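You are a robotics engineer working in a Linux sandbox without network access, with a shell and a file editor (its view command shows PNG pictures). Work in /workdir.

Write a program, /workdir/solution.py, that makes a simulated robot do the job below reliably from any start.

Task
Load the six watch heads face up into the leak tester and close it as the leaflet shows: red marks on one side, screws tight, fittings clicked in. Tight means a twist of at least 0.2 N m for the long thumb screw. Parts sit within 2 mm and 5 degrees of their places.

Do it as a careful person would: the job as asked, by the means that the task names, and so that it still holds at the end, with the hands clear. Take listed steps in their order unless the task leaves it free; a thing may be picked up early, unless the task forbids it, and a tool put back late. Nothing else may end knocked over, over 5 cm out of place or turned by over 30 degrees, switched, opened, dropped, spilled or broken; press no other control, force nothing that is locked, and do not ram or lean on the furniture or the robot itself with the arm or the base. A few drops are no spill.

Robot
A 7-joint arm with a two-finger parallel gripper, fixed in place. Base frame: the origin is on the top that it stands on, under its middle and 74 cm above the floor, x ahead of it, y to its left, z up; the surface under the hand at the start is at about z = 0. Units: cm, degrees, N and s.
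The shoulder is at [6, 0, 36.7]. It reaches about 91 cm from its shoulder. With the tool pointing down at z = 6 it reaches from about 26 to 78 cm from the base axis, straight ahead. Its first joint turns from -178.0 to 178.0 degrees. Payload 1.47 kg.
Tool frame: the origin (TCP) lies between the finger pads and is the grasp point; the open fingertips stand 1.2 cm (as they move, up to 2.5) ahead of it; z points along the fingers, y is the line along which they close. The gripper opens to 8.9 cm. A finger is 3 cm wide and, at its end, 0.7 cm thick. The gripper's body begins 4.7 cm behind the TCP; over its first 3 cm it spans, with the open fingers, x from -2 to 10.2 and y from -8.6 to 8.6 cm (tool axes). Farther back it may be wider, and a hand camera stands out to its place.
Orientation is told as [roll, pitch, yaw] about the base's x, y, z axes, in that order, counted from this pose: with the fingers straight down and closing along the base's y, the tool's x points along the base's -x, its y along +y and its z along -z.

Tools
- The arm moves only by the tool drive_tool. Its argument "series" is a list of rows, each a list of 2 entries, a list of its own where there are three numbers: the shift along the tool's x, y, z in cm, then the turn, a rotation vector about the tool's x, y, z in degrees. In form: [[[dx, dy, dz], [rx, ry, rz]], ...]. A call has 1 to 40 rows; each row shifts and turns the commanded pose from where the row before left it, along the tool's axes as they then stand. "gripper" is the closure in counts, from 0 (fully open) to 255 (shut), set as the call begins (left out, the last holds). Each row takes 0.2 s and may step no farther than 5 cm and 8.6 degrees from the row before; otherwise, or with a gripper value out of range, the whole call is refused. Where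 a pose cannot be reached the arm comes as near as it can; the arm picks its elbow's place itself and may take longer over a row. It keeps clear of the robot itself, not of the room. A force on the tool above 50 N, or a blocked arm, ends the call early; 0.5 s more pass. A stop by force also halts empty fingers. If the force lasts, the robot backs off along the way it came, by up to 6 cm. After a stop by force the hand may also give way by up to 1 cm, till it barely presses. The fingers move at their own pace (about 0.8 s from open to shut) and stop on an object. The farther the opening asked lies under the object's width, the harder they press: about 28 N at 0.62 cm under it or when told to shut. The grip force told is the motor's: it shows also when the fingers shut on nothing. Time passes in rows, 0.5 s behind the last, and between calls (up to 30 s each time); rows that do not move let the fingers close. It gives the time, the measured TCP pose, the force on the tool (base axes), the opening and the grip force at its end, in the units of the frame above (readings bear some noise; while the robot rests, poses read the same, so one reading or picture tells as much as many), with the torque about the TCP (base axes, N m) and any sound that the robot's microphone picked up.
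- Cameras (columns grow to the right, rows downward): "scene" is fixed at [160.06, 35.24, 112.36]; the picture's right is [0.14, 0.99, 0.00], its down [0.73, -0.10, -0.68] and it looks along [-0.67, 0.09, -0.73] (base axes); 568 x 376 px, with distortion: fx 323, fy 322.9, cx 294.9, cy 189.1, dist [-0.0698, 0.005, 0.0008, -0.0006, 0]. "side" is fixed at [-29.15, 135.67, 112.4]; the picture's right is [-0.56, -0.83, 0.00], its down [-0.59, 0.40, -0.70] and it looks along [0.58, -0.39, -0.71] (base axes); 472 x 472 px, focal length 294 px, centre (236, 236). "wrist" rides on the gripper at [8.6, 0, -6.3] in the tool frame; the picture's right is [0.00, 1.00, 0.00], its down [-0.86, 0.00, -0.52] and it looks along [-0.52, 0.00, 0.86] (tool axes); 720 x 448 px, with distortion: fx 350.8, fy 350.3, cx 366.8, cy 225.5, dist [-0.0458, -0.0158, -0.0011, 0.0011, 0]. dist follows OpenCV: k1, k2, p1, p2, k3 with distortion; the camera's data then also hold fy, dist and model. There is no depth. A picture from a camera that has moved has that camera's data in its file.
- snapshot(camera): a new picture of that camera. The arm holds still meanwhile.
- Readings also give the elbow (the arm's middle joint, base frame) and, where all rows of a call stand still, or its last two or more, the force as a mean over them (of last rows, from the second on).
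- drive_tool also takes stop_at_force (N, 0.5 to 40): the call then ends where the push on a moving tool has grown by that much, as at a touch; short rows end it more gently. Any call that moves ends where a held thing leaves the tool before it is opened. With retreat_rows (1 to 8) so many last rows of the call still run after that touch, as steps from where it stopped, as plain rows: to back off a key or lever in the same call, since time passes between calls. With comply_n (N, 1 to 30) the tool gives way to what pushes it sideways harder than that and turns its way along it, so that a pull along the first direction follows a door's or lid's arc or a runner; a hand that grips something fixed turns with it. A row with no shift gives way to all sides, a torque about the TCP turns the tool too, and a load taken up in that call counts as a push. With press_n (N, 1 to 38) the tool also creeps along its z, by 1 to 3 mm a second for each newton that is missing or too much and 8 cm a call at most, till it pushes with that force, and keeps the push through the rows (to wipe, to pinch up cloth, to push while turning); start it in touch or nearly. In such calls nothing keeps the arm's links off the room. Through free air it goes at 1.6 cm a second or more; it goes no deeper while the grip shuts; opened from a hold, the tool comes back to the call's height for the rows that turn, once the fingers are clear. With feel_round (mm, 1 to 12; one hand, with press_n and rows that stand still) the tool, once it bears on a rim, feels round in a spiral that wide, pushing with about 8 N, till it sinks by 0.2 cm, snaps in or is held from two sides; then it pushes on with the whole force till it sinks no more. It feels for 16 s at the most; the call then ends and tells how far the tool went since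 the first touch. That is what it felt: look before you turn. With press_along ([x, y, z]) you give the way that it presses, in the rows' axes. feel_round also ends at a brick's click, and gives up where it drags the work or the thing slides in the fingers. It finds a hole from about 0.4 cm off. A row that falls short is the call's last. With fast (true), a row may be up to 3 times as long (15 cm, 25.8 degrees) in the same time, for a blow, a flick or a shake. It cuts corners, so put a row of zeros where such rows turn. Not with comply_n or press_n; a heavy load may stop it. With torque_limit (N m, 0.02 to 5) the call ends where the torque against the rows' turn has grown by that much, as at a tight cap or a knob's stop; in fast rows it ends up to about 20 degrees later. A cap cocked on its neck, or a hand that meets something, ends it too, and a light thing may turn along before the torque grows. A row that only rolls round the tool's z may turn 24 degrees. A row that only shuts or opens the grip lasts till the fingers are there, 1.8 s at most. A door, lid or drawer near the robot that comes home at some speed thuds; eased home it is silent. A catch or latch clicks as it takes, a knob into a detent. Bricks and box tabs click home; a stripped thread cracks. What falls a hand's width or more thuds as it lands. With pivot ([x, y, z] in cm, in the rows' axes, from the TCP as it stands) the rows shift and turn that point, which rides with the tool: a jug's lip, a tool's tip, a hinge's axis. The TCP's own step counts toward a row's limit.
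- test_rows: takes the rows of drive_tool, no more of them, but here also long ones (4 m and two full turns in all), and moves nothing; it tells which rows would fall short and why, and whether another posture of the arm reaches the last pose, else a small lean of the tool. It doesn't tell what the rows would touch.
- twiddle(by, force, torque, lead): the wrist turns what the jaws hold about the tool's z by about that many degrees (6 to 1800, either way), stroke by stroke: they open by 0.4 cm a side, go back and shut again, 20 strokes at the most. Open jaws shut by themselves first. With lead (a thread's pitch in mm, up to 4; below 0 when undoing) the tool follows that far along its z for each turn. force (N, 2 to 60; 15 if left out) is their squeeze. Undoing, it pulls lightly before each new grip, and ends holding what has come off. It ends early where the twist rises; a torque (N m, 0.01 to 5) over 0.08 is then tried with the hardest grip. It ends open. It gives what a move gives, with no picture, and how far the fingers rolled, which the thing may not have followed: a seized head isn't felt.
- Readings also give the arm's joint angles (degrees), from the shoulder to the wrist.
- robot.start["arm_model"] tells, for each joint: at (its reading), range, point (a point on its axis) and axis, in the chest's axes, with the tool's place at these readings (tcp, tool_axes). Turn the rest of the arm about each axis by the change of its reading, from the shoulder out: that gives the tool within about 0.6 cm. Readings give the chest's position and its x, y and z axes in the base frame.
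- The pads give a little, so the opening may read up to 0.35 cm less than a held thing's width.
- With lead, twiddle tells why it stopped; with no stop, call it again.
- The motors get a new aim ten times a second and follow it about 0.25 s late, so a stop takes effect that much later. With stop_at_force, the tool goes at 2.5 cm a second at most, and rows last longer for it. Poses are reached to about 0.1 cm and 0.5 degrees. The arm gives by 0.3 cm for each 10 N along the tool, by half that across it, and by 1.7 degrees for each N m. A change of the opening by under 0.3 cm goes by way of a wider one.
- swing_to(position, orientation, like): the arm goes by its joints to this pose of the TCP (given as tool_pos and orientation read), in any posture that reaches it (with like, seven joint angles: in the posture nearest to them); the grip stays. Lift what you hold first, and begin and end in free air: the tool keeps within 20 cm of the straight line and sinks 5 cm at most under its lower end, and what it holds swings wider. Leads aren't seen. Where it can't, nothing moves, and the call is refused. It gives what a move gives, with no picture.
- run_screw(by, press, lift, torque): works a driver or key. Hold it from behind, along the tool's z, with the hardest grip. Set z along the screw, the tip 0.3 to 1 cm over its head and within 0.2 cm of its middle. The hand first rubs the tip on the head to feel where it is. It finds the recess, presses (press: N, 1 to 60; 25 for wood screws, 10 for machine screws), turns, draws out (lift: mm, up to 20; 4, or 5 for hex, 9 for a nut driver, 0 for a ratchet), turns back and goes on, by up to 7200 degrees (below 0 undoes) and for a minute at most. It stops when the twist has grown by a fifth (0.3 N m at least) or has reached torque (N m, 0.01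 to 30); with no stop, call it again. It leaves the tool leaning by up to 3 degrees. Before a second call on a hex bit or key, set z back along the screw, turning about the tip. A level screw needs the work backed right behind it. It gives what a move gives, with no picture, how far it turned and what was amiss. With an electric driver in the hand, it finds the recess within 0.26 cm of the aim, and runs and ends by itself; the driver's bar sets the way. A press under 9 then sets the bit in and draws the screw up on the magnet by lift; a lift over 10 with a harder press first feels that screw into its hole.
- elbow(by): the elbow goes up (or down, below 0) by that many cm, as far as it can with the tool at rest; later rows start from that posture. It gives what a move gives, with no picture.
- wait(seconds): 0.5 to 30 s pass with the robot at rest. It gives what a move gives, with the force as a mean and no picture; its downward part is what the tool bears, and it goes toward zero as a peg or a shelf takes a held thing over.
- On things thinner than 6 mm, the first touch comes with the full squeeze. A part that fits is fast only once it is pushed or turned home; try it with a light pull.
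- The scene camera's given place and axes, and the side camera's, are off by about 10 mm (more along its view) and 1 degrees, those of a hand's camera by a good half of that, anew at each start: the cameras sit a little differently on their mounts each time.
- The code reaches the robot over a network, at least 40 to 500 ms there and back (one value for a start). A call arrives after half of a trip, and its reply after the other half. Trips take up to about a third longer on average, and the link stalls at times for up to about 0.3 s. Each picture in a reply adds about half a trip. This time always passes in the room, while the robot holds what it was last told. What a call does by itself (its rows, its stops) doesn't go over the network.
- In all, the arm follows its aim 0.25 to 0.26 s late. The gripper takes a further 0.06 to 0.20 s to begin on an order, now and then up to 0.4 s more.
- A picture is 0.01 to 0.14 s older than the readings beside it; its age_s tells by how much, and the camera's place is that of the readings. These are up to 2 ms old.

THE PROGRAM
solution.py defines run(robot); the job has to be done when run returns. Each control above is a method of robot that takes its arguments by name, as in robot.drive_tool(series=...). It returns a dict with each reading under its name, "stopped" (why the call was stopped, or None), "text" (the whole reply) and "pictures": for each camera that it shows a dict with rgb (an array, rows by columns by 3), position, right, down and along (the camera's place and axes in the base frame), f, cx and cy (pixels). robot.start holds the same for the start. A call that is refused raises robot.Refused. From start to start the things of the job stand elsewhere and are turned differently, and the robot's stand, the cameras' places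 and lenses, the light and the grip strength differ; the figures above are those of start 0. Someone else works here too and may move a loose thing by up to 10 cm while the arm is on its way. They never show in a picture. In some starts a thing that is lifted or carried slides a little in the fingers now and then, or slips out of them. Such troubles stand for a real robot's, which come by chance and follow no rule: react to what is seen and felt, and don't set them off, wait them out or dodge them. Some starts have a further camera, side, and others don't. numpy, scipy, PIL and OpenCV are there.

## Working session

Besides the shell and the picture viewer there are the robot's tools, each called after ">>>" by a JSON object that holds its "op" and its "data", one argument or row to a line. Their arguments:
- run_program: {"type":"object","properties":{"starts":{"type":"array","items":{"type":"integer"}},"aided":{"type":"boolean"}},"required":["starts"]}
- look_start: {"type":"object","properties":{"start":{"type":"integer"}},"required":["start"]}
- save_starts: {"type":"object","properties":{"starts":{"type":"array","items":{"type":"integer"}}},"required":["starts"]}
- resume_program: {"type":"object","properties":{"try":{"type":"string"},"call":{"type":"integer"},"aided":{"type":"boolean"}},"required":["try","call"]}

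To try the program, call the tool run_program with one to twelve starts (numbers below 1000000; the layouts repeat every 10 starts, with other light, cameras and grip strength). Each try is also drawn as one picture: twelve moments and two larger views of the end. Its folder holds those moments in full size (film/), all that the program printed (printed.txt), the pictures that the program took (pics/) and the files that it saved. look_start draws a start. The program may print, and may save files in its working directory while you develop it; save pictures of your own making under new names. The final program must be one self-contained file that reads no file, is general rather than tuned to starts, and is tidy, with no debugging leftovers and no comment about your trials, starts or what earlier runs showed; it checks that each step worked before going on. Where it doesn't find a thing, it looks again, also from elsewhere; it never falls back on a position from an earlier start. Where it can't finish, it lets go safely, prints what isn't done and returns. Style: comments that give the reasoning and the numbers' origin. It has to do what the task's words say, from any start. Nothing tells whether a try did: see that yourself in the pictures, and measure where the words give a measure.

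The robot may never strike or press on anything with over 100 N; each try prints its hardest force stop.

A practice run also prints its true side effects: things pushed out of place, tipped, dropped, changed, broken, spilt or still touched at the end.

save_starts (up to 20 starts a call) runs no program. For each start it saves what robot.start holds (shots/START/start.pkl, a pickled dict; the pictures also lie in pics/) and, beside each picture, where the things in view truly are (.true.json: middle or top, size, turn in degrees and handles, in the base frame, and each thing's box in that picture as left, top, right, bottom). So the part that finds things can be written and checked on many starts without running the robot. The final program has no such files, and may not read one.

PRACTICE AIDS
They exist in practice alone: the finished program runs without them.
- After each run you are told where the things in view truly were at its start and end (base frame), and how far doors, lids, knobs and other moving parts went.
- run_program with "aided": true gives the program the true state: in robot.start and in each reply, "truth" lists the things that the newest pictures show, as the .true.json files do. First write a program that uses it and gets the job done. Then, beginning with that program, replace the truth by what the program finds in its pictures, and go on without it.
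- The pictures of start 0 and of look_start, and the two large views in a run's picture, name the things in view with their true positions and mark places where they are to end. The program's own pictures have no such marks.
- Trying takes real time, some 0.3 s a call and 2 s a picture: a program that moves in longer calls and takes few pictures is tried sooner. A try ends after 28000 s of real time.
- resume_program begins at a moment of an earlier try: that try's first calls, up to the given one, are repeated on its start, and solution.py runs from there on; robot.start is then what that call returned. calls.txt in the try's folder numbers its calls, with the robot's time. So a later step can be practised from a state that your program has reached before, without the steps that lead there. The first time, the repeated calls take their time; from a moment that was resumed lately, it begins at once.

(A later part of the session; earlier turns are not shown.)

```bash
cd /workdir && cat src/p6_job.py
```

```text
# ----------------------------------------------------------------------------------------
# Handling parts
# ----------------------------------------------------------------------------------------

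# Where to try a part that does not go in: twice on the spot, since the arm alone errs by
# 1 mm, then in rings about as far apart as the holes' play.
TRIES = [np.zeros(3)] * 2 + [on_circle(radius, angle) for radius, step in ((0.13, 90), (0.25, 45))
                             for angle in range(0, 360, step)]
TOUCH = 200                                     # a cost that no grasp reaches without touching


def cheapest(options):
    return min(options, key=lambda option: option[0], default=(np.inf, None))


class Handler(Bench):
    def crowding(self, tool, part, frame):
        """A cost for having the open hand round a part that is in this frame: infinite out of
        reach, high where it touches, and rising near other things and near the reach's ends."""
        grip = GRIPS[part.kind]
        drawn = raised(tool, grip.draw + 1)
        if not (in_reach(tool) and in_reach(drawn)):
            return np.inf
        free = room(tool, hand_points(grip.width + grip.play),
                    self.solids(part, grip.support(frame)))
        touch = TOUCH * (1 - free.min()) if free.min() < 0.02 else 0
        strain = max(16.5 - stretch(drawn), stretch(tool) - 62, 0)
        _, _, _, _, pitch, heading = polar(tool)
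        return (touch + np.sum(np.clip(1 - free / 1.2, 0, 1) ** 2) + 3 * strain
                + abs(pitch) / 2 + max(abs(pitch) - 40, 0) ** 2 / 20 + (heading / 90) ** 2)

    def placing(self, part, in_hand, goal):
        """The best (cost, tool pose) that puts the part on the goal, or on a turn of it that
        looks the same, with the fingers closing level."""
        tools = [goal @ upright((0, 0, 0), yaw) @ inverse(in_hand)
                 for yaw in range(0, 360, part.kind.period or 10)]
        return cheapest((self.crowding(tool, part, goal) + 2000 * tool[2, 1] ** 2, tool)
                        for tool in tools if abs(tool[2, 1]) < 0.15)

    def grasps(self, part):
        """(cost, tool pose) of the best grasps at each pitch. A tumbled part is held across
        its axis, and as far aslant as the camera and the wrist clear the table."""
        grip, frame, options = GRIPS[part.kind], part.frame, []
        for pitch in range(-40, 61, 5) if part.tumbled else range(-20, 41, 5):
            if part.tumbled:
                tools = [grip.tool_across(frame, yaw_of(frame) + yaw, pitch)
                         for yaw in range(0, 360, 10)]
            else:
                tools = [grip.tool(frame, yaw, pitch, side) for yaw in range(0, 360, 10)
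                         for side in ((1, -1) if grip.offset else (1,))]
            if part.kind is LID:                # its sockets stand on the boss's -x and +x
                tools = [tool for tool in tools if abs(tool[:3, 1] @ frame[:3, 0]) < 0.5]
            row = []
            for tool in tools:
                askew = abs(tool[:3, 1] @ frame[:3, 2])
                if askew < 0.26:
                    alike = sum((tool[:3, 1] @ bad[:3, 1]) ** 4 * (tool[:3, 2] @ bad[:3, 2]) ** 20
                                for bad in part.shunned)
                    row.append((self.crowding(tool, part, frame) + 100 * askew ** 2 + 30 * alike,
                                tool))
            options += sorted(row, key=lambda pair: pair[0])[:12 if part.kind.period else 2]
        return [option for option in options if option[0] < np.inf]

    def plan(self, part, goal, grasps):
        """The (cost, grasp) that is best for taking the part and for putting it on the goal."""
        return cheapest((cost + self.placing(part, inverse(grasp) @ part.frame, goal)[0], grasp)
                        for cost, grasp in grasps)

    def hover(self, tool, height):
        """The pose over this one from which to look, leaning as needed to stay in reach."""
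        over = raised(tool, height)
        options = [over @ pose((0, 0, 0), turn((0, extra, 0))) for extra in (0, 5, -5, 10, -10)]
        return next(filter(in_reach, options), over)

    def reach_for(self, part, grasp):
        """Brings the open fingers round the part, where a last look shows it."""
        arm, grip = self.arm, GRIPS[part.kind]
        in_hand = inverse(grasp) @ part.frame
        self.travel(self.hover(grasp, 6))
        if not self.spot(part, self.look()):
            raise Lost(part, [part.frame[:3, 3]])
        grasp = part.frame @ inverse(in_hand)
        arm.fingers(grip.width + grip.play)
        arm.move(raised(grasp, 2.5))
        # Beside a tumbled part a finger may end on a tray's edge, and still reach its middle.
        short = 0.45 if part.tumbled else 0.2
        if not arm.move(grasp, 0.4, stop_at_force=6) and arm.tool[2, 3] > grasp[2, 3] + short:
            part.shunned.append(grasp)
            raise Lost(part, [part.frame[:3, 3]])

    def take(self, part, grasp):
        arm, grip = self.arm, GRIPS[part.kind]
        if grasp is None:
            raise Trouble(f"there is no way to hold the {part.kind.name}")
        side = (inverse(grasp) @ part.frame)[1, 3]
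        self.reach_for(part, grasp)
        arm.fingers(0)
        if abs(arm.width - grip.width) > 0.4:
            part.shunned.append(grasp)
            raise Lost(part, [part.frame[:3, 3]])
        self.held, self.in_hand = part, inverse(arm.tool) @ part.frame
        self.in_hand[1, 3] = side               # the fingers centre it between them
        part.fitted = False
        arm.rise(grip.draw, pace=1.0)
        self.check_held()
        part.shunned.clear()

    def see_in_hand(self):
        """Measures how the held part has slid. The long parts look alike all along the line of
        sight, so only their slide under their weight is fitted, and the screw's tilt."""
        self.check_held()
        kind, view = self.held.kind, self.look()
        frame = view.tool @ self.in_hand
        along, across = view.tool[:3, 0], view.tool[:3, 1]
        lever = frame[:3, 3] - carry(view.tool, (0, 0, fingertip(view.width) - 1))
        freedoms = [slide(UP, 0.3), slide(across, 0.05)]
        if kind not in (SCREW, PUMP):
            freedoms += [slide(np.cross(across, UP), 0.2)]
        if kind in (SCREW, RACK, LID, TUBE):
            freedoms += [swivel(across, 2, lever)]
        if kind in (RACK, LID, TUBE):
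            freedoms += [swivel(along, 1, lever)] + kind.freedoms[2:]
        outline = kind.body if self.held.tumbled else kind.bare
        fits = [Fit(outline, raised(frame, -drop), [view], freedoms, (5, 3, 2))
                for drop in (0, 0.3, 0.6, 0.9)]
        fit = max(fits, key=lambda fit: fit.match)
        note("held", fit, np.array([np.cross(across, UP), across, UP]) @ (fit.frame[:3, 3] - frame[:3, 3]), turn_vector(view.tool[:3, :3].T @ fit.frame[:3, :3] @ frame[:3, :3].T @ view.tool[:3, :3]))
        if fit.match > 0.45:
            self.in_hand = inverse(view.tool) @ fit.frame
        return view

    def over(self, goal):
        """How high the held part stands over the goal."""
        return self.held_frame()[2, 3] - goal[2, 3]

    def steer(self, frame):
        self.arm.steer(frame @ inverse(self.in_hand))
        self.check_held()

    def sink(self, goal, enough):
        """Lowers the held part until it bears, and tells how high over the goal it stands.
        A stop on a chamfer eases the hand sideways, so it goes on while it gains."""
        height = np.inf
        while True:
            last, height = height, self.over(goal)
            note("sink", self.held_frame()[:3, 3] - goal[:3, 3])
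            if height < enough or last - height < 0.08:
                return height
            self.arm.rise(-height - 0.4, pace=0.1, stop_at_force=4)
            self.check_held()

    def bring(self, goal, entry, holder):
        """Carries the held part to over the goal, sees that the holder is still there, and
        gives the turn of the goal that the part is to take."""
        _, tool = self.placing(self.held, self.in_hand, goal)
        goal = tool @ self.in_hand
        self.travel(raised(tool, entry + 1.5))
        if self.refit(holder, self.see_in_hand()) is None:
            raise Lost(holder, [holder.frame[:3, 3]])
        self.steer(raised(goal, entry + 1.5))   # lined up before it passes its neighbours
        return goal

    def enter(self, goal, entry, tries=TRIES):
        """Gets the held part onto the goal, whose hole or peg begins `entry` cm over it.
        False if it still stands too high at the last try."""
        for count, offset in enumerate(tries):
            if count:
                self.arm.rise(entry + 0.35 - self.over(goal), pace=0.5)
            enough = min(entry / 2 + 0.01 * count, 0.25)
            self.steer(shifted(goal, offset + UP * (entry + 0.35)))
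            if self.sink(goal, enough) < enough:
                return True
            self.see_in_hand()                  # it may only have slid in the fingers
            if self.over(goal) < enough:
                return True
        return False

    def release(self, kind):
        """Opens no wider than the neighbours allow, and draws the fingers up off the part."""
        arm, self.held = self.arm, None
        arm.fingers(GRIPS[kind].width + GRIPS[kind].play)
        arm.rise(2.5, pace=1.0)
        arm.move(self.hover(arm.aim, 4), gripper=0, rest=1)

    def let_go(self, frame, holder):
        """Releases the held part, and checks that it stands where it was put. A head may tip
        its rack by 7 degrees until the other two balance it."""
        part = self.held
        part.frame, part.fitted = frame, True
        self.release(part.kind)
        view = self.look()
        self.spot(holder, view)
        give = HEIGHT + LEAN if part.kind is HEAD else [slide(UP, 0.1)]
        seen = self.refit(part, view, part.kind.freedoms + give)
        if seen is None or apart(seen, frame) > (0.5 if part.kind is HEAD else 0.3):
            raise Lost(part, [frame[:3, 3]])
        return view

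    def turn_over(self, part, grasps):
        """Lays a tumbled part down in a clearing, as nearly upright as it rests and the hand
        can turn it. Its top comes toward the robot, from where a slanting hand can right it."""
        grip, options = GRIPS[part.kind], []
        grasps = [option for option in grasps if option[0] < TOUCH] or grasps
        now = lean_of(part.frame)
        leans = [lean for lean in range(grip.lie, 141, 10) if now - 105 < lean < now - 30]
        for place, bearing, lean in itertools.product(self.clearings, (0, 30, -30, 60, -60),
                                                      leans or [grip.lie]):
            toward = azimuth(place) + 180 + bearing
            goal = leaning(place + UP * grip.rise(lean), toward, lean, grip.waist)
            ends = carry(goal, [UP * 0, UP * grip.waist])
            if gaps(ends * (1, 1, 0), self.stands + self.standing(part)).min() > 3:
                cost, grasp = self.plan(part, goal, grasps)
                later = self.crowding(grip.tool_across(goal, toward, 45), part, goal)
                inland = carry(inverse(self.base.frame), place)[1]      # round parts roll
                options.append((cost + 2 * lean + min(later, TOUCH) / 2 - inland / 2,
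                                (grasp, goal)))
        cost, (grasp, goal) = cheapest(options + [(np.inf, (None, None))])
        note("turn_over", cost, grasp is not None and (polar(grasp), lean_of(goal), goal[:3, 3]))
        self.take(part, grasp)
        _, tool = self.placing(part, self.in_hand, goal)
        self.travel(raised(tool, 2))
        self.arm.move(raised(tool, -0.4), 0.2, stop_at_force=3)
        self.release(part.kind)
        part.frame = self.hunt(part.kind, [goal[:3, 3]], part)

    def put_back(self):
        """Sets the held part down where it was taken from."""
        kind, home = self.held.kind, self.held.frame
        entry = GRIPS[kind].draw - 1
        self.travel(raised(home @ inverse(self.in_hand), entry + 1.5))
        self.see_in_hand()
        self.enter(home, entry)
        self.release(kind)
```

```bash
cd /workdir && cat src/p7_job.py src/final_run.py src/devtail.py drop.py build.py
```

```text
# ----------------------------------------------------------------------------------------
# The job
# ----------------------------------------------------------------------------------------

CLOSED = FLOOR + TUBE_HEIGHT - LID_UNDER        # the height of the lid's foot on the tube
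SCREW_START, SCREW_SEAT = 2.3, 1.7              # a screw tip's height before and after turning
LEAD = 0.1                                      # an M6 thread's advance in a turn
TIGHT = 0.3                                     # N m: the 0.2 asked for, and half as much again


class Job(Handler):
    def __init__(self, robot):
        super().__init__(robot)
        self.screws = []                        # in the order of CORNERS

    @property
    def lid(self):
        return self.of_kind(LID)[0]

    def next_part(self, kind):
        loose = [part for part in self.of_kind(kind) if not part.fitted]
        return min(loose, key=lambda part: apart(part.frame, self.base.frame))

    def install(self, part, holder, seat, insert):
        """Takes a part and has `insert` put it on its seat, a pose in the holder's frame.
        What slips, or what someone has moved, is looked for, and the step begins anew."""
        for _ in range(9):
            try:
                grasps = self.grasps(part)
                cost, grasp = self.plan(part, holder.frame @ seat, grasps)
                note("plan", part.kind.name, cost, grasp is not None and polar(grasp))
                if part.tumbled and (cost > TOUCH or part.shunned):
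                    self.turn_over(part, grasps)
                    continue
                self.take(part, grasp)
                insert(holder.frame @ seat)
                return part
            except Lost as lost:
                note("LOST", lost.part.kind.name)
                if lost.part is holder:
                    self.put_back()
                    self.follow_tester(holder)
                else:
                    self.release(part.kind)
                    part.frame, part.fitted = self.hunt(part.kind, lost.places, part), False
        raise Trouble(f"the {part.kind.name} keeps getting away")

    def follow_tester(self, holder):
        """Finds the tester again by its base or its lid. All that sits in it went along."""
        frame = self.hunt(holder.kind, [holder.frame[:3, 3]], holder)
        frame = upright((*frame[:2, 3], holder.frame[2, 3]), yaw_of(frame))
        shift = frame @ inverse(holder.frame)
        for part in [self.base] + [part for part in self.parts if part.fitted]:
            part.frame = shift @ part.frame

    def stack(self, part, seat, entry):
        """Sets a part on the base or on what stands there already."""
        def insert(goal):
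            goal = self.bring(goal, entry, self.base)
            # A head that hangs on its pocket's rim mostly drops in once it is let go.
            if part.kind is HEAD:
                self.enter(goal, entry, TRIES[:4])
            elif not self.enter(goal, entry):
                raise Trouble(f"the {part.kind.name} does not go on")
            view = self.let_go(goal, self.base)
            if part.kind is not HEAD:           # what follows goes by its true place
                self.spot(part, view)

        return self.install(part, self.base, seat, insert)

    def in_pocket(self, head, seat, views):
        """Whether a head lies face up and flat; on the pocket's rim it would lean by 4 degrees."""
        goal = self.base.frame @ seat
        fit = self.measure(HEAD, goal, views, head)
        note("pocket", fit, fit.frame[:3, 3] - goal[:3, 3])
        return fit.match > SURE and lean_of(fit.frame) < 3 and apart(fit.frame, goal) < 0.3

    def load_rack(self, level):
        """Puts a rack on its peg, which is 0.7 cm long, and a head in each pocket."""
        rack = self.stack(self.next_part(RACK), pose(UP * level), 0.7)
        seats = [inverse(self.base.frame) @ rack.frame @ pose(pocket) for pocket in POCKETS]
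        heads = [self.stack(self.next_part(HEAD), seat, 0.3) for seat in seats]
        for _ in range(3):
            views = self.views_of(rack.frame[:3, 3], 20)
            amiss = [(head, seat) for head, seat in zip(heads, seats)
                     if not self.in_pocket(head, seat, views)]
            if not amiss:
                return
            for head, seat in amiss:
                head.frame = self.hunt(HEAD, [head.frame[:3, 3]], head)
                self.stack(head, seat, 0.3)
        raise Trouble("a watch head does not lie flat in its pocket")

    def put_tube(self):
        """It is lined up before it passes the upper rack, 4 cm over its seat."""
        self.stack(self.next_part(TUBE), pose(UP * FLOOR), 4.0)

    def put_lid(self):
        """Both frames have the red mark at -x, so the marks come to one side."""
        self.stack(self.lid, pose(UP * CLOSED), LID_UNDER)

    def drop_screw(self, screw, corner):
        """Leads a screw through the lid and lets it go just over its bush: a held screw jerks
        the hand when the thread takes it."""
        loose = SCREW_START + 0.45
        through = CLOSED + LID_TOP - loose      # from the hole's mouth down to there

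        def insert(goal):
            goal = self.bring(goal, through, self.lid)
            if not self.enter(raised(goal, through - 1.2), 1.2):
                raise Trouble("a screw does not go through the lid")
            bush = pose(carry(self.base.frame, (*corner, SCREW_START)), goal[:3, :3])
            self.steer(raised(bush, loose - SCREW_START))
            self.let_go(bush, self.lid)

        return self.install(screw, self.lid, pose((*corner, loose - CLOSED)), insert)

    def put_screws(self):
        for corner in CORNERS:
            self.screws.append(self.drop_screw(self.next_part(SCREW), corner))

    def twist(self, screw, degrees):
        """Turns a screw in by so many degrees at most. Tells how far the fingers rolled and at
        what torque they stopped, and measures the screw's new height."""
        arm = self.arm
        # Gripped high, so that the fingertips end clear of the lid.
        grasp = GRIPS[SCREW].tool(upright(screw.frame[:3, 3] + UP * 0.4),
                                  azimuth(screw.frame[:3, 3]) + 180, 0)
        self.reach_for(screw, grasp)
        rolled, stop = 0, ""
        while rolled < degrees - 6 and not stop:
            arm.call("twiddle", by=min(degrees - rolled, 1800), lead=10 * LEAD, torque=TIGHT)
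            rolled += max(arm.reply.get("fingers rolled", 0), 1)
            stop = arm.reply["stopped"] or ""
        arm.rise(3, pace=1.0)
        arm.unwind()
        arm.swing(raised(grasp, 6))
        screw.frame = raised(screw.frame, -LEAD * rolled / 720)     # between still and driven
        self.spot(screw, self.look(), HEIGHT)
        note("TURNED", rolled, stop, screw.frame[2, 3])
        told = [float(number) for number in re.findall(r"([\d.]+) N m", stop)]
        return rolled, TIGHT if "torque asked" in stop else min(told, default=0)

    def drive_screw(self, number, degrees):
        """Turns a screw until it is tight, or by so many degrees if that is less than the six
        turns that it needs. One that spins on its bush without sinking is put in afresh."""
        screw = self.screws[number]
        for enough in (TIGHT, TIGHT, 0.25, 0.22):       # a weak grip may slip short of TIGHT
            before = screw.frame[2, 3]
            rolled, torque = self.twist(screw, degrees)
            height = screw.frame[2, 3]
            if torque >= enough:
                if height > SCREW_SEAT + 0.3:
                    raise Trouble("a screw jams before it is home")
                return
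            if degrees - 6 <= rolled and degrees < 2160 and before - height > 0.25:
                return
            if rolled > 1440 and height > SCREW_START - 0.15:
                self.drop_screw(screw, CORNERS[number])
        raise Trouble("a screw does not come tight")

    def tighten(self):
        """Crosswise, and the first only once the one across from it holds the lid level.
        A screw may ease those before it, so these are tried once more."""
        self.drive_screw(0, 1900)
        for number in (1, 0, 2, 3, 1, 0, 2):
            self.drive_screw(number, 2900)

    def press(self, feel):
        """Pushes the held fitting down with 18 N, which overcomes its catch. The arm gives
        0.03 cm for each newton, so rising by that much takes the push off again."""
        arm = self.arm
        arm.call("drive_tool", series=[STILL] * 10, press_n=18,
                 press_along=(-arm.tool[2, :3]).tolist(), **({"feel_round": 3} if feel else {}))
        arm.rise(0.03 * arm.force[2], pace=0.1)
        arm.aim = arm.tool

    def click_in(self, kind, x, foot, depth):
        """Presses a fitting into the socket at `x` on the lid, where its foot ends at the height
        `foot`, `depth` under the socket's mouth. It is in when it withstands a light pull."""
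        arm = self.arm

        def insert(goal):
            goal = self.bring(goal, depth, self.lid)
            for offset in TRIES[:6]:
                arm.sounds.clear()
                self.steer(shifted(goal, offset + UP * (depth + 0.35)))
                self.sink(goal, 0.3)
                for _ in range(2):
                    if "snap" not in arm.sounds:
                        # Feeling round finds the hole, but drags the tester once it is found.
                        self.press(feel=self.over(goal) > 0.3)
                home = "snap" in arm.sounds or self.over(goal) < 0.15
                note("pressed", self.held_frame()[:3, 3] - goal[:3, 3], arm.sounds)
                arm.rise(depth + 0.8, pace=0.1, stop_at_force=4)
                self.check_held()
                if home and arm.reply["stopped"]:
                    return self.let_go(goal, self.lid)
                self.see_in_hand()
            raise Trouble(f"the {kind.name} does not click in")

        self.spot(self.lid, self.look())
        self.install(self.next_part(kind), self.lid, pose((x, 0, foot)), insert)

    def steps(self):
        """The leaflet's steps. The pump goes into the socket with the black collar and the
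        valve into the one with the red collar, beside the red mark."""
        return [("finding the tester", self.find_base),
                ("finding the parts", self.survey),
                ("the lower rack and its three heads", lambda: self.load_rack(FLOOR)),
                ("the upper rack and its three heads", lambda: self.load_rack(FLOOR + RACK_STEP)),
                ("the tube", self.put_tube),
                ("the lid", self.put_lid),
                ("putting in the screws", self.put_screws),
                ("tightening the screws", self.tighten),
                ("the pump", lambda: self.click_in(PUMP, 4, 1.85, 0.75)),
                ("the bleed valve", lambda: self.click_in(VALVE, -4, 1.85, 0.75)),
                ("the gauge", lambda: self.click_in(GAUGE, 0, 2.3, 0.9))]

    def withdraw(self):
        """Leaves nothing in the hand, and the hand clear. A part that cannot be put back is
        lowered until it bears, and let go there."""
        if self.held:
            try:
                self.put_back()
            except Trouble:
                if self.arm.width > 0.2:
                    self.arm.rise(-self.held_frame()[2, 3], pace=0.3, stop_at_force=4)
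                self.release(self.held.kind)
        self.arm.rise(10, rest=1)


def run(robot):
    job = Job(robot)
    steps = job.steps()
    try:
        while steps:
            steps[0][1]()
            steps.pop(0)
    except (Trouble, robot.Refused) as trouble:
        print(f"Stopped: {trouble}.")
    job.withdraw()
    if steps:
        print("Not done: " + "; ".join(name for name, _ in steps) + ".")
    else:
        print("The leak tester is loaded and closed.")


# ---- dev ----
import pickle, base64, traceback, time
np.set_printoptions(suppress=True, precision=2, linewidth=200)
BYNAME = {k.name: k for k in (BASE, RACK, HEAD, TUBE, LID, SCREW, PUMP, VALVE, GAUGE)}
def note(*a):
    def f(x):
        if isinstance(x, Fit): return f'<{x.frame[:3,3]} y{yaw_of(x.frame):.1f} l{lean_of(x.frame):.1f} m{x.match:.2f} n{x.count}>'
        if isinstance(x, float): return f'{x:.2f}'
        return str(x)
    LOG.append('# ' + ' '.join(map(f, a)))
LOG = []; SEEN = {}
class Proxy:
    def __init__(s, r, n=0): s.r = r; s.start = r.start; s.Refused = r.Refused; s.n = n; s.w = r.start.get('grip_width'); s.last = r.start
    def __getattr__(s, name):
        def call(**k):
            rep = getattr(s.r, name)(**k); s.n += 1
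            kk = {a: (len(b) if a == 'series' else b) for a, b in k.items() if a not in ('press_along', 'position', 'orientation', 'like')}
            if name == 'snapshot':
                pickle.dump(dict(pic=rep['pictures'][k['camera']], w=s.w), open(f's{s.n:04d}.pkl', 'wb'))
                LOG.append(f'{s.n} snap')
                tr = rep.get('truth') or []
                for t in (tr['things'] if isinstance(tr, dict) else tr):
                    c = np.r_[t['centre'], (t.get('tilt') or 0) / 10, (t.get('yaw') or 0) * ('screw' in t['name'])]; old = SEEN.setdefault(t['name'], [])
                    if not any(np.linalg.norm(c - o) < 0.15 for o in old) and t.get('tilt') is not None and 'plug' not in t['name']:
                        old.append(c)
                        if s.n > 30 or len(old) > 1 and ('base' in t['name'] or 'board' in t['name']): LOG.append(f"#T {t['name']} {t['centre']} yaw {t.get('yaw')} tilt {t.get('tilt')} z {t.get('foot_top_z')}")
            elif 'tool_pos' in rep:
                s.w = rep['grip_width']; s.last = rep
                extra = [l for l in rep['text'].split('\n') if not l.startswith(('time', 'tool_pos', 'orientation', 'ft_force', 'wrist_torque', 'grip_width', 'finger_force', 'joint angles', 'elbow', 'chest', 'mean force', 'joints allow'))]
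                LOG.append(f"{s.n} {name[:5]} {kk} t{rep['time']:.0f} p{rep['tool_pos']} o{rep['orientation']} F{rep['ft_force']} T{rep['wrist_torque']} w{rep['grip_width']} q{[round(x) for x in rep['joint angles']]} {' | '.join(extra)}".replace("'", '').replace(', ', ',').replace('series: ', 'n').replace('stop_at_force: ', 'sf').replace('gripper: ', 'g').replace('the force on the tool changed by as much as was asked; the commanded pose now lies on the rows line,as far along as the tool got', 'SF').replace('out of reach,approached as far as the arm can', 'OOR'))
            else: LOG.append(f"{s.n} {name} {rep['text']}")
            return rep
        return call
def dump(job, k):
    def plain(v):
        if isinstance(v, Part): return ('PART', id(v), {**v.__dict__, 'kind': v.kind.name})
        if isinstance(v, list): return [plain(x) for x in v]
        return v
    st = {a: plain(v) for a, v in job.__dict__.items() if a != 'arm'}
    pickle.dump(dict(st=st, aim=job.arm.aim, k=k, n=job.arm.robot.n, last={a: b for a, b in job.arm.robot.last.items() if a not in ('pictures', 'truth')}), open(f'state{k:02d}.pkl', 'wb'))
def restore(job, S):
    seen = {}
    def live(v):
        if isinstance(v, tuple) and v and isinstance(v[0], str) and v[0] == 'PART':
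            if v[1] not in seen:
                p = Part.__new__(Part); p.__dict__.update(v[2]); p.kind = BYNAME[v[2]['kind']]; seen[v[1]] = p
            return seen[v[1]]
        if isinstance(v, list): return [live(x) for x in v]
        return v
    for a, v in S['st'].items(): setattr(job, a, live(v))
    if 'unknown' not in S['st']: job.unknown = TRAY
    job.arm.aim = S['aim']
def run(robot):
    S = pickle.loads(base64.b64decode(STATE)) if STATE else None
    if S: robot.start.update({a: b for a, b in S['last'].items() if a not in robot.start})
    job = Job(Proxy(robot, S['n'] if S else 0))
    if S: restore(job, S)
    try:
        steps = job.steps()
        for k in range(S['k'] if S else 0, min(len(steps), STOP)):
            dump(job, k)
            note('=== STEP', k, steps[k][0], 'call', job.arm.robot.n)
            steps[k][1]()
            if k == 1: note('mount', job.mount[:3, 3], turn_vector(job.mount[:3, :3]), 'base', job.base.frame[:3, 3], yaw_of(job.base.frame), [(p.kind.name[-5:], p.frame[:2, 3].round(1).tolist()) for p in job.parts])
        dump(job, min(len(steps), STOP))
        experiment(job)
        if STOP >= len(steps): job.withdraw(); job.look(); print('ALL DONE', [l for l in LOG if 'LOST' in l or 'SLIP' in l or 'UNTW' in l].__len__())
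    except Exception:
        LOG.append(traceback.format_exc()); print(LOG[max(i for i, l in enumerate(LOG) if 'STEP' in l or i == 0)], traceback.format_exc()[-160:])
        try:
            job.look(); job.withdraw(); job.look()
        except Exception: pass
    finally:
        open('log.txt', 'w').write('\n'.join(LOG) + '\n')
def experiment(job): pass
# practice harness: each small part is let fall once on its way; a failed part is skipped
import random, os
PLAN = globals().get('PLAN', (0, 1, 2, 4, 5, 6, 7, 8, 9, 10))
DROPPED = globals().get('DROPPED', (HEAD, SCREW, PUMP, VALVE, GAUGE))
FLIP = globals().get('FLIP', 0.5)
_follow, _bring, _install, _steps = Arm.follow, Job.bring, Job.install, Job.steps
RNG = random.Random()
def follow(self, poses, rest=0, **o):
    kind = self.__dict__.pop('doom', None)
    if kind is None or len(poses) < 3: return _follow(self, poses, rest, **o)
    k = RNG.randrange(1, len(poses) - 1)
    _follow(self, poses[:k])
    if kind is HEAD and RNG.random() < FLIP:
        t = polar(self.aim); t[2] = max(t[2] + 4, 11); t[4] = 55 if t[1] > 35 else -40
        _follow(self, arc(self.aim, from_polar(t))); poses = poses[:k] + [self.aim]
    note('DROP', kind.name, self.tool[:3, 3])
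    _follow(self, poses[k:k + 3], gripper=int((9 - GRIPS[kind].width - 1) / 0.0357))
    return _follow(self, poses[k + 3:], rest=3, gripper=255)
def bring(self, goal, entry, holder):
    if self.held.kind in DROPPED and not getattr(self.held, 'dropped', False):
        self.held.dropped = True; self.arm.doom = self.held.kind
    return _bring(self, goal, entry, holder)
def install(self, part, holder, seat, insert):
    try:
        _install(self, part, holder, seat, insert); note('OK', part.kind.name)
    except Trouble as t:
        note('FAIL', part.kind.name, t, traceback.format_exc()[-300:].replace('\n', ' '))
        if self.held: self.release(part.kind)
        part.fitted = True; part.frame = pose((100, 100, 0))
    return part
def steps(self):
    S = _steps(self)
    def guard(k):
        def go():
            if k not in PLAN: return
            try: S[k][1]()
            except Trouble as t: note('FAIL step', k, t)
        return go
    return [(n, guard(k)) for k, (n, _) in enumerate(S)]
def tighten(self):
    for n in (0, 1, 2, 3):
        if self.screws[n].frame[0, 3] < 99 and n < 2: self.drive_screw(n, 2900)
def load_rack(self, level):
    rack = self.stack(self.next_part(RACK), pose(UP * level), 0.7)
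    seats = [inverse(self.base.frame) @ rack.frame @ pose(pocket) for pocket in POCKETS]
    for seat in seats: self.stack(self.next_part(HEAD), seat, 0.3)
Arm.follow, Job.bring, Job.install, Job.steps, Job.tighten, Job.load_rack = follow, bring, install, steps, tighten, load_rack
"""build.py [final] [stop=K] [state=runs/X/stateKK.pkl] [exp=file.py]"""
import sys,glob,base64,pickle
a=dict(x.split('=') if '=' in x else (x,1) for x in sys.argv[1:])
s=''.join(open(f).read() for f in sorted(glob.glob('/workdir/src/p[0-9]*.py')))
if 'final' in a:
    import re
    s=re.sub(r'\n *note\(.*\)(?=\n)','',s)+open('/workdir/src/final_run.py').read()
else:
    s+=open('/workdir/src/devtail.py').read()
    st=''
    if 'state' in a:
        b=open(a['state'],'rb').read(); st=base64.b64encode(b).decode(); print('resume at call',pickle.loads(b)['n'])
    s+=f"STATE={st!r}\nSTOP={a.get('stop',99)}\n"
    if 'exp' in a: s+=open(a['exp']).read()
compile(s,'solution.py','exec')
open('/workdir/solution.py','w').write(s)
```

View /workdir/start0/pics/000_scene.png

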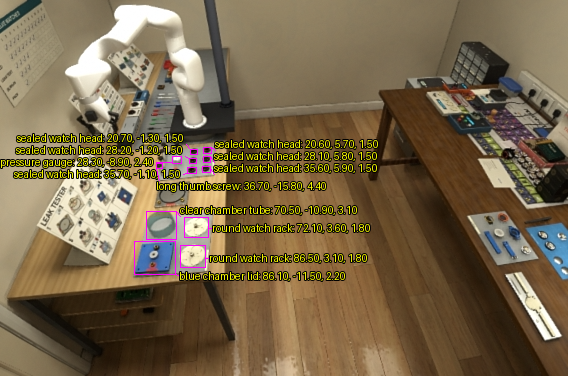

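```bash
cd /workdir && ls runs | tail -30 && cat ev.sh lg.sh sm.sh sv.py dev.py t4.py ed.py && sed -n '/^559 /,/^665 /p' runs/026_start50/log.txt | cut -c1-230 | head -90
```

```text
019_start22
019_start23
019_start24
019_start27
020_start22
020_start28
020_start29
020_start30
020_start31
020_start33
020_start34
020_start35
020_start36
020_start37
021_start36
022_start27
023_start40
023_start41
023_start42
023_start43
023_start44
023_start45
023_start46
023_start47
023_start48
023_start49
024_start44
025_start36
026_start50
026_start51
# ev.sh run : events of a drop test
sh /workdir/lg.sh $1 | awk '/^[0-9]+ /{n=$1} /^# (DROP|OK|FAIL|LOST|turn_over|tumbled|plan|closer|hunt|UNTW|===)/{print n, $0} /passed its limit|blocked|drive.*OOR|leant/{print}' | sed -e 's/array(//g' -e 's/  */ /g' -e 's/np.float64//g' | cut -c1-${2:-230}
# lg.sh [run] : compact log
d=$(ls -d /workdir/runs/${1:-}* | tail -1); echo $d
sed -e 's/ T\[[^]]*\]//' -e 's/ q\[[^]]*\]//' -e 's/ t[0-9]* p/ p/' -e 's/the force on the tool changed by as much as was asked; the commanded pose now lies on the rows line,as far along as the tool got/SF/' $d/log.txt
# summary of a batch
for d in /workdir/runs/$1*; do echo "== $(basename $d) last: $(grep STEP $d/log.txt | tail -1)"; sh /workdir/lg.sh $(basename $d) | grep -E 'SLIP|LOST|UNTW|closer.*ZZ|leant|passed its limit|blocked|drive.*OOR|thud|crack|Trouble|Error' | sed -e 's/array(//g' | cut -c1-190; done
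import sys,pickle,cv2,numpy as np,glob
# sv.py run cols scale crop(l,t,r,b or -) numbers...
d=sorted(glob.glob('/workdir/runs/%s*'%sys.argv[1]))[-1]; cols=int(sys.argv[2]); sc=float(sys.argv[3]); crop=sys.argv[4]
ims=[]
for n in sys.argv[5:]:
    im=pickle.load(open(f'{d}/s{int(n):04d}.pkl','rb'))['pic']['rgb'][:,:,::-1]
    if crop!='-':
        l,t,r,b=map(int,crop.split(',')); im=im[t:b,l:r]
    im=cv2.resize(im,None,fx=sc,fy=sc,interpolation=cv2.INTER_CUBIC if sc>1 else cv2.INTER_AREA).copy()
    cv2.putText(im,n,(4,16),0,.55,(0,255,255),2); ims.append(im)
while len(ims)%cols: ims.append(ims[0]*0)
cv2.imwrite('/workdir/v/m.png',np.vstack([np.hstack(ims[i:i+cols]) for i in range(0,len(ims),cols)]))
import pickle,glob,time
exec(''.join(open(f).read() for f in sorted(glob.glob('/workdir/src/p[0-9]*.py'))))
def note(*a): pass
np.set_printoptions(suppress=True,precision=3,linewidth=160)
def loadviews(d,mount=None):
    mount=np.eye(4) if mount is None else mount
    S=[pickle.load(open(f,'rb')) for f in sorted(glob.glob(d+'/s[0-9]*.pkl'))]
    return [View(s['pic'],s['w'],mount) for s in S]
def show(f): return f'{f.frame[:3,3]} yaw {yaw_of(f.frame):.2f} lean {lean_of(f.frame):.2f} match {f.match:.2f} n {f.count}'
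def overlay(view,items,sc=2,crop=None,blockers=()):
    im=cv2.resize(view.rgb[:,:,::-1].astype(np.uint8),None,fx=sc,fy=sc,interpolation=cv2.INTER_CUBIC)
    allq=[]
    for o,fr in items:
        rows=o.seen_from(carry(inverse(fr),view.camera[:3,3])); q=view.project(carry(fr,rows[:,:3])); allq.append(q[q[:,0]>-999])
        for p in ((q+.5)*sc-.5): cv2.circle(im,(int(round(p[0])),int(round(p[1]))),1,(255,0,255),-1)
        pts,seen,ac,n=view.edges(o,fr,2,blockers)
        for p in ((seen+.5)*sc-.5): cv2.circle(im,(int(round(p[0])),int(round(p[1]))),1,(0,255,0),-1)
    if crop:
        c=(np.vstack(allq).mean(0)*sc).astype(int); c=np.clip(c,crop//2,np.array(im.shape[1::-1])-crop//2)
        im=im[c[1]-crop//2:c[1]+crop//2,c[0]-crop//2:c[0]+crop//2]
    return im
def grid(ims,cols,out='/workdir/v/m.png'):
    ims=list(ims)
    while len(ims)%cols: ims.append(ims[0]*0)
    cv2.imwrite(out,np.vstack([np.hstack(ims[i:i+cols]) for i in range(0,len(ims),cols)]))
def rundir(n): return glob.glob('/workdir/runs/%03d_*'%n)[0]
def state(n,k=None):
    return pickle.load(open(sorted(glob.glob(rundir(n)+'/state%s.pkl'%('*' if k is None else '%02d'%k)))[-1],'rb'))
def rv(n,i,mount=None):
    s=pickle.load(open(f'{rundir(n)}/s{i:04d}.pkl','rb')); return View(s['pic'],s['w'],state(n)['st']['mount'] if mount is None else mount)
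def zoom(view,items,sc=4,size=360,gain=1.0,centre=None):
    v=View(view.lens,view.width,view.mount)
    c=view.project(np.array([items[0][1][:3,3]+UP*1 if centre is None else centre]))[0]
    M=np.array([[sc,0,size/2-sc*c[0]],[0,sc,size/2-sc*c[1]]])
    im=cv2.warpAffine((255*(view.rgb[:,:,::-1]/255)**(1/gain)).astype(np.uint8),M,(size,size),flags=cv2.INTER_CUBIC)
    for o,fr in items:
        rows=o.seen_from(carry(inverse(fr),view.camera[:3,3])); q=view.project(carry(fr,rows[:,:3]))
        for p in (q-c)*sc+size/2:
            if abs(p).max()<5000: cv2.circle(im,(int(round(p[0])),int(round(p[1]))),1,(255,0,255),-1)
        pts,seen,ac,n=view.edges(o,fr,2,())
        for p in (seen-c)*sc+size/2: cv2.circle(im,(int(round(p[0])),int(round(p[1]))),1,(0,255,0),-1)
    return im
import re
def rd(name): return sorted(glob.glob('/workdir/runs/%s*'%name))[-1]
def st_of(d,k=None): return pickle.load(open(sorted(glob.glob(d+'/state%s.pkl'%('*' if k is None else '%02d'%k)))[-1],'rb'))
def view_of(d,i,mount=None):
    s=pickle.load(open(f'{d}/s{i:04d}.pkl','rb')); return View(s['pic'],s['w'],st_of(d)['st']['mount'] if mount is None else mount)
def helds(d):
    """(kind, view, frame before the fit, call) for each first in-hand look"""
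    kinds={k.name:k for k in KINDS}; out=[]; first=False
    for l in open(d+'/log.txt'):
        l=l.strip()
        if re.fullmatch(r'\d+ snap',l): last=int(l.split()[0])
        m=re.match(r'# spot (.*) <',l)
        if m and m.group(1) in kinds: kind=kinds[m.group(1)]; first=True
        m=re.match(r'# held <\[([^]]*)\] y(\S+) .*> \[([^]]*)\]',l)
        if m and first:
            first=False; v=view_of(d,last); p=np.array(m.group(1).split(),float); dd=np.array(m.group(3).split(),float)
            ac=v.tool[:3,1]; p=p-dd@np.array([np.cross(ac,UP),ac,UP])
            out.append((kind,v,upright(p,float(m.group(2))),last))
    return out
exec(open('dev.py').read())
import sys
exec(open('src/devtail.py').read().split('class Proxy')[0].replace('def note','def _n')+'def restore'+open('src/devtail.py').read().split('def restore')[1].split('def run')[0])
def job_of(d,k):
    S=st_of(d,k); job=Job.__new__(Job); job.arm=Arm.__new__(Arm); job.arm.width=8.9; restore(job,S); fix(job,d); return job
def fix(job,d):
    f=job.base.frame
    job.stands=[s for s in job.stands if s[2]<5]+[(*carry(f,(x,y,0))[:2],9,0,top) for x in range(-18,19,6) for y,top in ((27,12),(32,20),(37,27))]
    job.clearings=[carry(f,(x,-14,0)) for x in (-4,0,4)]+[p[2]['frame'][:3,3] for p in st_of(d,2)['st']['parts'] if not BYNAME[p[2]['kind']].body]
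def seat_of(job,kind,n=0):
    if kind is HEAD: return job.base.frame@pose(UP*FLOOR)@pose(POCKETS[n])
    if kind is SCREW: return job.lid.frame@pose((*CORNERS[n],SCREW_START+.45-CLOSED))
    return job.lid.frame@pose({PUMP:(4,0,1.85),VALVE:(-4,0,1.85),GAUGE:(0,0,2.3)}[kind])
if __name__=='__main__':
  for s in (40,42,45,47):
    d=rd(f'023_start{s}')
    for kind,k in ((SCREW,6),(PUMP,8),(VALVE,9),(GAUGE,10)):
        job=job_of(d,k); part=job.next_part(kind); g=GRIPS[kind]
        for n in range(4 if kind is SCREW else 1):
            best=[]
            for ci,place in enumerate(job.clearings):
                for b in (0,30,-30,60,-60):
                    t=azimuth(place)+180+b; part.frame=leaning(place+UP*g.rise(g.lie),t,g.lie,g.waist)
                    if gaps(carry(part.frame,[UP*0,UP*g.waist])*(1,1,0),job.stands+job.standing(part)).min()<3: continue
                    gr=job.grasps(part); c,G=job.plan(part,seat_of(job,kind,n),[x for x in gr if x[0]<TOUCH])
                    later=job.crowding(g.tool_across(part.frame,t,45),part,part.frame)
                    best.append((min(later,TOUCH),c,ci,b,G))
            ok=sum(x[1]<TOUCH for x in best); l,c,ci,b,G=min(best,key=lambda x:x[0])
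            P=job.placing(part,inverse(G)@leaning(job.clearings[ci]+UP*g.rise(g.lie),azimuth(job.clearings[ci])+180+b,g.lie,g.waist),seat_of(job,kind,n)) if G is not None else None
            print(s,kind.name,n,f'{ok}/{len(best)} ok; pick',ci,b,'later %.0f cost %.0f'%(l,c),G is not None and (polar(G)[4:].round(),polar(P[1])[4:].round()),'min %.0f'%min(x[1] for x in best),flush=True)
def sub(p,*pairs):
    p='/workdir/src/'+p; s=open(p).read()
    for a,b in zip(pairs[::2],pairs[1::2]):
        assert s.count(a)==1,(p,a,s.count(a)); s=s.replace(a,b)
    open(p,'w').write(s)
559 snap
# tumbled <[ 75.33 -14.94   0.89] y140.4 l81.6 m0.60 n272>
# plan thumb screw 44.81 [ -9.11  64.4    3.57   0.    40.   -30.46]
560 drive {n7} t1370 p[69.55,-10.09,9.46] o[-0.2,39.9,140.3] F[0.2,0.5,-1.0] T[0.0,0.0,0.02] w8.83 q[31,54,-39,112,0,-6,52] 
561 elbow {by: 20} t1372 p[69.57,-10.03,9.56] o[-0.3,39.9,140.3] F[0.0,0.1,-0.4] T[-0.05,-0.01,0.0] w8.83 q[4,44,-15,102,-86,12,118] OOR: row 1
562 snap
# spot thumb screw <[ 75.3  -14.98   0.89] y140.5 l81.6 m0.44 n143> [-0.03 -0.05  0.  ]
# spot thumb screw <[ 75.31 -14.99   0.89] y140.6 l81.6 m0.43 n143> [-0.03 -0.05  0.  ]
563 drive {n1,g147} t1374 p[69.55,-10.11,9.47] o[-0.2,39.8,140.3] F[-0.6,-0.7,-0.1] T[-0.02,-0.02,0.01] w3.73 q[4,44,-15,102,-86,12,118] 
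564 drive {n1} t1375 p[69.4,-10.35,5.96] o[-0.2,39.8,140.3] F[-0.3,0.0,-0.2] T[-0.01,0.01,0.0] w3.73 q[5,50,-17,99,-92,10,126] 
565 drive {n7,sf6} t1377 p[69.51,-10.19,3.45] o[-0.2,39.9,140.3] F[-0.3,-0.4,0.8] T[-0.01,0.01,0.01] w3.73 q[5,54,-17,96,-95,10,131] 
566 drive {n1,g255} t1378 p[69.49,-10.2,3.48] o[-0.1,39.9,140.4] F[-0.8,0.8,1.2] T[-0.02,0.06,-0.06] w2.54 q[5,54,-17,96,-95,10,131] 
567 drive {n7} t1380 p[69.42,-10.16,10.49] o[-0.2,39.8,140.3] F[-0.2,-0.6,-0.1] T[0.02,0.03,0.02] w2.54 q[4,42,-15,104,-84,12,116] 
568 drive {n17} t1384 p[57.42,-13.97,16.45] o[-0.1,-41.5,-160.3] F[0.1,0.0,-0.5] T[0.04,0.01,0.0] w2.54 q[-19,59,23,59,-33,105,-16] 
569 elbow {by: 20} t1386 p[57.43,-13.98,16.45] o[-0.1,-41.5,-160.3] F[-0.6,-0.6,-0.4] T[-0.02,-0.02,0.0] w2.54 q[-19,59,23,60,-33,105,-16] OOR: row 1
570 snap
#T long thumb screw [56.1, -14.4, 12.1] yaw 166.0 tilt 1 z [8.5, 15.7]
# held <[ 56.1  -14.37   8.66] y-160.3 l0.5 m0.55 n109> [-0.05 -0.05  0.05] [-0.   0.4 -0. ]
# spot lid <[50.83 -9.04  5.6 ] y179.9 l0.0 m0.96 n171> [0.05 0.06 0.  ]
571 drive {n1} t1387 p[57.48,-14.05,16.4] o[-0.4,-41.9,-160.1] F[-0.9,-0.8,-0.1] T[0.01,0.01,0.01] w2.54 q[-19,60,23,58,-33,106,-16] 
572 drive {n1} t1388 p[57.45,-14.04,16.38] o[-0.4,-41.9,-160.1] F[-0.6,-0.2,-0.3] T[-0.01,-0.01,0.0] w2.54 q[-19,60,23,58,-33,106,-16] 
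573 drive {n1} t1388 p[57.57,-14.05,16.39] o[-0.4,-41.9,-160.1] F[0.7,0.0,-0.2] T[0.0,0.0,0.01] w2.54 q[-18,60,22,58,-33,106,-17] 
574 drive {n3} t1390 p[57.44,-14.02,15.3] o[-0.4,-42.0,-160.1] F[-0.6,0.4,0.1] T[0.0,-0.04,-0.01] w2.54 q[-19,61,22,58,-33,105,-16] 
575 drive {n1} t1390 p[57.56,-14.03,15.29] o[-0.4,-41.9,-160.1] F[0.3,-0.6,-0.8] T[0.03,-0.03,0.0] w2.54 q[-18,61,22,58,-33,105,-16] 
# sink [0.01 0.1  1.51]
576 drive {n20,sf4} t1392 p[57.57,-14.02,15.1] o[-0.3,-42.0,-160.1] F[0.7,-0.3,0.5] T[-0.01,-0.01,-0.01] w2.54 q[-18,61,22,58,-33,105,-16] stopped in row 5: SF
# sink [0.02 0.09 1.33]
577 drive {n18,sf4} t1393 p[57.58,-14.06,15.1] o[-0.5,-42.0,-160.1] F[0.8,-0.1,-0.3] T[0.02,0.0,-0.02] w2.54 q[-18,61,22,58,-33,105,-16] stopped in row 4: SF
# sink [0.02 0.07 1.33]
578 snap
#T long thumb screw [56.2, -14.5, 10.7] yaw 166.0 tilt 2 z [7.2, 14.3]
# held <[ 56.43 -14.34   7.29] y-160.3 l2.5 m0.57 n111> [-0.28 -0.05 -0.04] [-0.    2.41 -0.  ]
579 drive {n1} t1394 p[57.54,-14.1,15.32] o[-0.4,-41.9,-160.1] F[-0.1,0.0,0.8] T[0.01,-0.01,-0.01] w2.54 q[-18,61,22,58,-33,105,-16] 
580 drive {n1} t1395 p[57.49,-14.11,15.33] o[0.0,-44.5,-159.9] F[-0.4,0.8,0.2] T[0.01,0.02,0.0] w2.54 q[-16,64,21,53,-34,109,-18] 
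581 drive {n1} t1396 p[57.56,-14.09,15.27] o[-0.1,-44.6,-159.8] F[0.4,0.3,0.1] T[0.01,-0.03,-0.01] w2.54 q[-16,64,21,53,-34,109,-18] 
582 drive {n1} t1397 p[57.68,-14.11,15.28] o[-0.1,-44.5,-159.8] F[0.0,-0.2,-0.3] T[-0.02,-0.01,-0.02] w2.54 q[-16,64,21,52,-34,109,-18] 
583 drive {n1} t1398 p[57.67,-14.11,15.3] o[-0.1,-44.5,-159.8] F[-0.4,-0.6,0.6] T[0.01,0.03,0.02] w2.54 q[-16,64,21,52,-34,109,-18] 
# sink [ 0.05 -0.    1.54]
584 drive {n20,sf4} t1399 p[57.62,-14.01,15.04] o[-0.2,-44.5,-159.8] F[-0.4,0.5,0.8] T[0.03,-0.01,0.02] w2.54 q[-16,64,21,52,-34,109,-18] stopped in row 6: SF
# sink [-0.    0.11  1.28]
585 drive {n17,sf4} t1401 p[57.65,-14.08,15.02] o[-0.2,-44.5,-159.8] F[0.4,0.6,0.4] T[0.04,0.02,0.02] w2.54 q[-16,64,21,52,-34,109,-18] stopped in row 3: SF
# sink [0.03 0.04 1.26]
586 snap
#T long thumb screw [56.1, -14.6, 10.7] yaw 166.0 tilt 4 z [7.1, 14.4]
# held <[ 56.42 -14.41   7.22] y-159.8 l2.1 m0.58 n113> [-0.26 -0.01 -0.04] [-0.    2.19 -0.  ]
587 drive {n1} t1402 p[57.64,-14.07,15.36] o[-0.1,-44.5,-159.8] F[0.2,-0.5,-0.5] T[0.02,0.0,-0.03] w2.54 q[-16,64,21,52,-34,109,-18] 
588 drive {n1} t1402 p[57.71,-14.11,15.36] o[0.1,-46.5,-160.3] F[0.4,-0.1,-0.2] T[0.0,-0.01,-0.01] w2.54 q[-14,67,20,47,-34,112,-19] 
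589 drive {n1} t1403 p[57.69,-14.1,15.32] o[0.0,-46.5,-160.2] F[0.4,-0.3,0.4] T[-0.01,-0.03,0.01] w2.54 q[-14,67,20,47,-34,112,-19] 
590 drive {n1} t1404 p[57.77,-14.11,15.32] o[0.0,-46.5,-160.3] F[0.6,0.1,0.5] T[0.0,0.02,0.0] w2.54 q[-14,68,20,46,-34,113,-19] 
# sink [0.14 0.   1.57]
591 drive {n20,sf4} t1406 p[57.77,-14.12,14.98] o[0.0,-46.5,-160.2] F[0.3,0.0,1.3] T[-0.01,0.01,0.0] w2.54 q[-14,68,19,46,-34,112,-19] stopped in row 7: SF
# sink [ 0.14 -0.01  1.23]
592 drive {n17,sf4} t1407 p[57.79,-14.05,14.96] o[0.3,-46.7,-160.4] F[0.3,0.2,0.1] T[-0.01,0.01,-0.03] w2.54 q[-14,68,19,46,-34,113,-19] stopped in row 3: SF
# sink [0.14 0.02 1.22]
593 snap
#T long thumb screw [56.1, -14.7, 10.7] yaw 166.0 tilt 6 z [7.0, 14.5]
# held <[ 56.41 -14.49   7.21] y-160.1 l0.5 m0.68 n105> [-0.11 -0.   -0.02] [-0.    0.93  0.  ]
594 drive {n1} t1408 p[57.76,-14.04,15.32] o[0.3,-46.6,-160.4] F[0.4,-0.9,0.2] T[0.02,-0.04,0.01] w2.54 q[-14,68,19,46,-34,113,-19] 
595 drive {n1} t1409 p[57.57,-14.0,15.27] o[-0.5,-47.7,-159.9] F[0.0,-0.3,-0.4] T[-0.01,0.03,-0.02] w2.54 q[-13,69,19,44,-34,114,-20] 
596 drive {n1} t1410 p[57.66,-14.0,15.25] o[-0.6,-47.7,-159.8] F[-0.4,0.3,-0.8] T[0.03,-0.01,0.02] w2.54 q[-13,70,19,43,-34,115,-20] 
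# sink [-0.04  0.14  1.52]
597 drive {n20,sf4} t1412 p[57.77,-13.94,14.93] o[-0.6,-47.8,-159.8] F[0.2,0.3,0.1] T[0.04,0.02,0.01] w2.54 q[-13,70,18,42,-34,115,-20] stopped in row 8: SF
# sink [0.06 0.2  1.2 ]
598 drive {n16,sf4} t1414 p[57.67,-13.96,14.93] o[-0.5,-47.7,-160.0] F[0.6,0.1,1.1] T[0.02,0.05,-0.03] w2.54 q[-13,70,19,43,-34,115,-20] stopped in row 5: SF
# sink [-0.03  0.18  1.2 ]
599 snap
#T long thumb screw [55.9, -14.5, 10.7] yaw 166.0 tilt 7 z [7.0, 14.5]
# held <[ 56.25 -14.31   7.18] y-160.2 l0.7 m0.69 n105> [-0.14 -0.   -0.02] [-0.    1.17  0.  ]
600 drive {n1} t1415 p[57.59,-14.05,15.27] o[-0.4,-47.6,-160.0] F[0.2,0.3,0.8] T[-0.01,-0.01,0.0] w2.54 q[-13,69,19,44,-34,114,-20] 
601 drive {n1} t1416 p[57.52,-14.13,15.35] o[-0.3,-48.7,-160.0] F[-0.2,-0.3,-1.2] T[-0.02,-0.03,0.01] w2.54 q[-12,71,18,41,-34,116,-21] 
602 drive {n1} t1416 p[57.5,-14.02,15.3] o[-0.3,-48.8,-160.0] F[-0.5,0.6,0.0] T[-0.02,0.0,0.0] w2.54 q[-12,71,18,41,-34,116,-20] 
603 drive {n1} t1417 p[57.59,-14.1,15.28] o[-0.3,-48.8,-160.1] F[-0.3,-0.1,-1.0] T[-0.01,0.01,0.0] w2.54 q[-12,71,18,40,-34,116,-21] 
# sink [-0.11  0.02  1.55]
604 drive {n20,sf4} t1420 p[57.57,-14.13,14.87] o[-0.4,-48.8,-160.0] F[-0.2,-0.1,1.4] T[0.0,0.04,0.01] w2.54 q[-12,72,18,40,-34,116,-21] stopped in row 8: SF
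# sink [-0.14 -0.01  1.14]
605 drive {n16,sf4} t1421 p[57.56,-14.12,14.87] o[-0.4,-48.8,-160.0] F[0.8,-0.1,0.4] T[0.03,0.01,-0.01] w2.54 q[-12,72,18,40,-34,116,-21] stopped in row 4: SF
# sink [-0.15  0.    1.14]
606 snap
#T long thumb screw [55.7, -14.7, 10.7] yaw 166.0 tilt 8 z [7.0, 14.5]
# held <[ 56.16 -14.49   7.14] y-160.2 l1.0 m0.71 n105> [-0.17  0.   -0.02] [0.   1.41 0.  ]
607 drive {n1} t1422 p[57.54,-14.11,15.26] o[-0.4,-48.8,-160.0] F[0.7,-0.3,0.0] T[0.0,0.01,0.03] w2.54 q[-12,71,18,41,-34,116,-21] 
608 drive {n1} t1423 p[57.62,-14.21,15.26] o[0.1,-50.1,-160.4] F[-1.1,-0.6,0.1] T[-0.03,-0.02,0.01] w2.54 q[-10,74,16,34,-35,120,-22] 
609 drive {n1} t1424 p[57.71,-14.24,15.16] o[0.0,-50.1,-160.4] F[-0.6,1.3,0.1] T[-0.01,-0.01,-0.01] w2.54 q[-10,76,16,33,-35,120,-23] 
# sink [ 0.01 -0.15  1.45]
610 drive {n19,sf4} t1426 p[57.59,-14.2,14.83] o[0.0,-50.2,-160.3] F[0.9,0.4,0.7] T[-0.02,0.05,0.01] w2.54 q[-10,75,16,34,-35,119,-23] stopped in row 8: SF
# sink [-0.13 -0.12  1.12]
611 drive {n16,sf4} t1427 p[57.58,-14.2,14.83] o[-0.1,-50.2,-160.3] F[-0.1,0.4,1.3] T[0.01,0.05,0.01] w2.54 q[-10,75,16,34,-34,119,-23] stopped in row 5: SF
# sink [-0.14 -0.11  1.12]
612 snap
#T long thumb screw [55.7, -14.9, 10.7] yaw 166.0 tilt 10 z [6.9, 14.5]
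```

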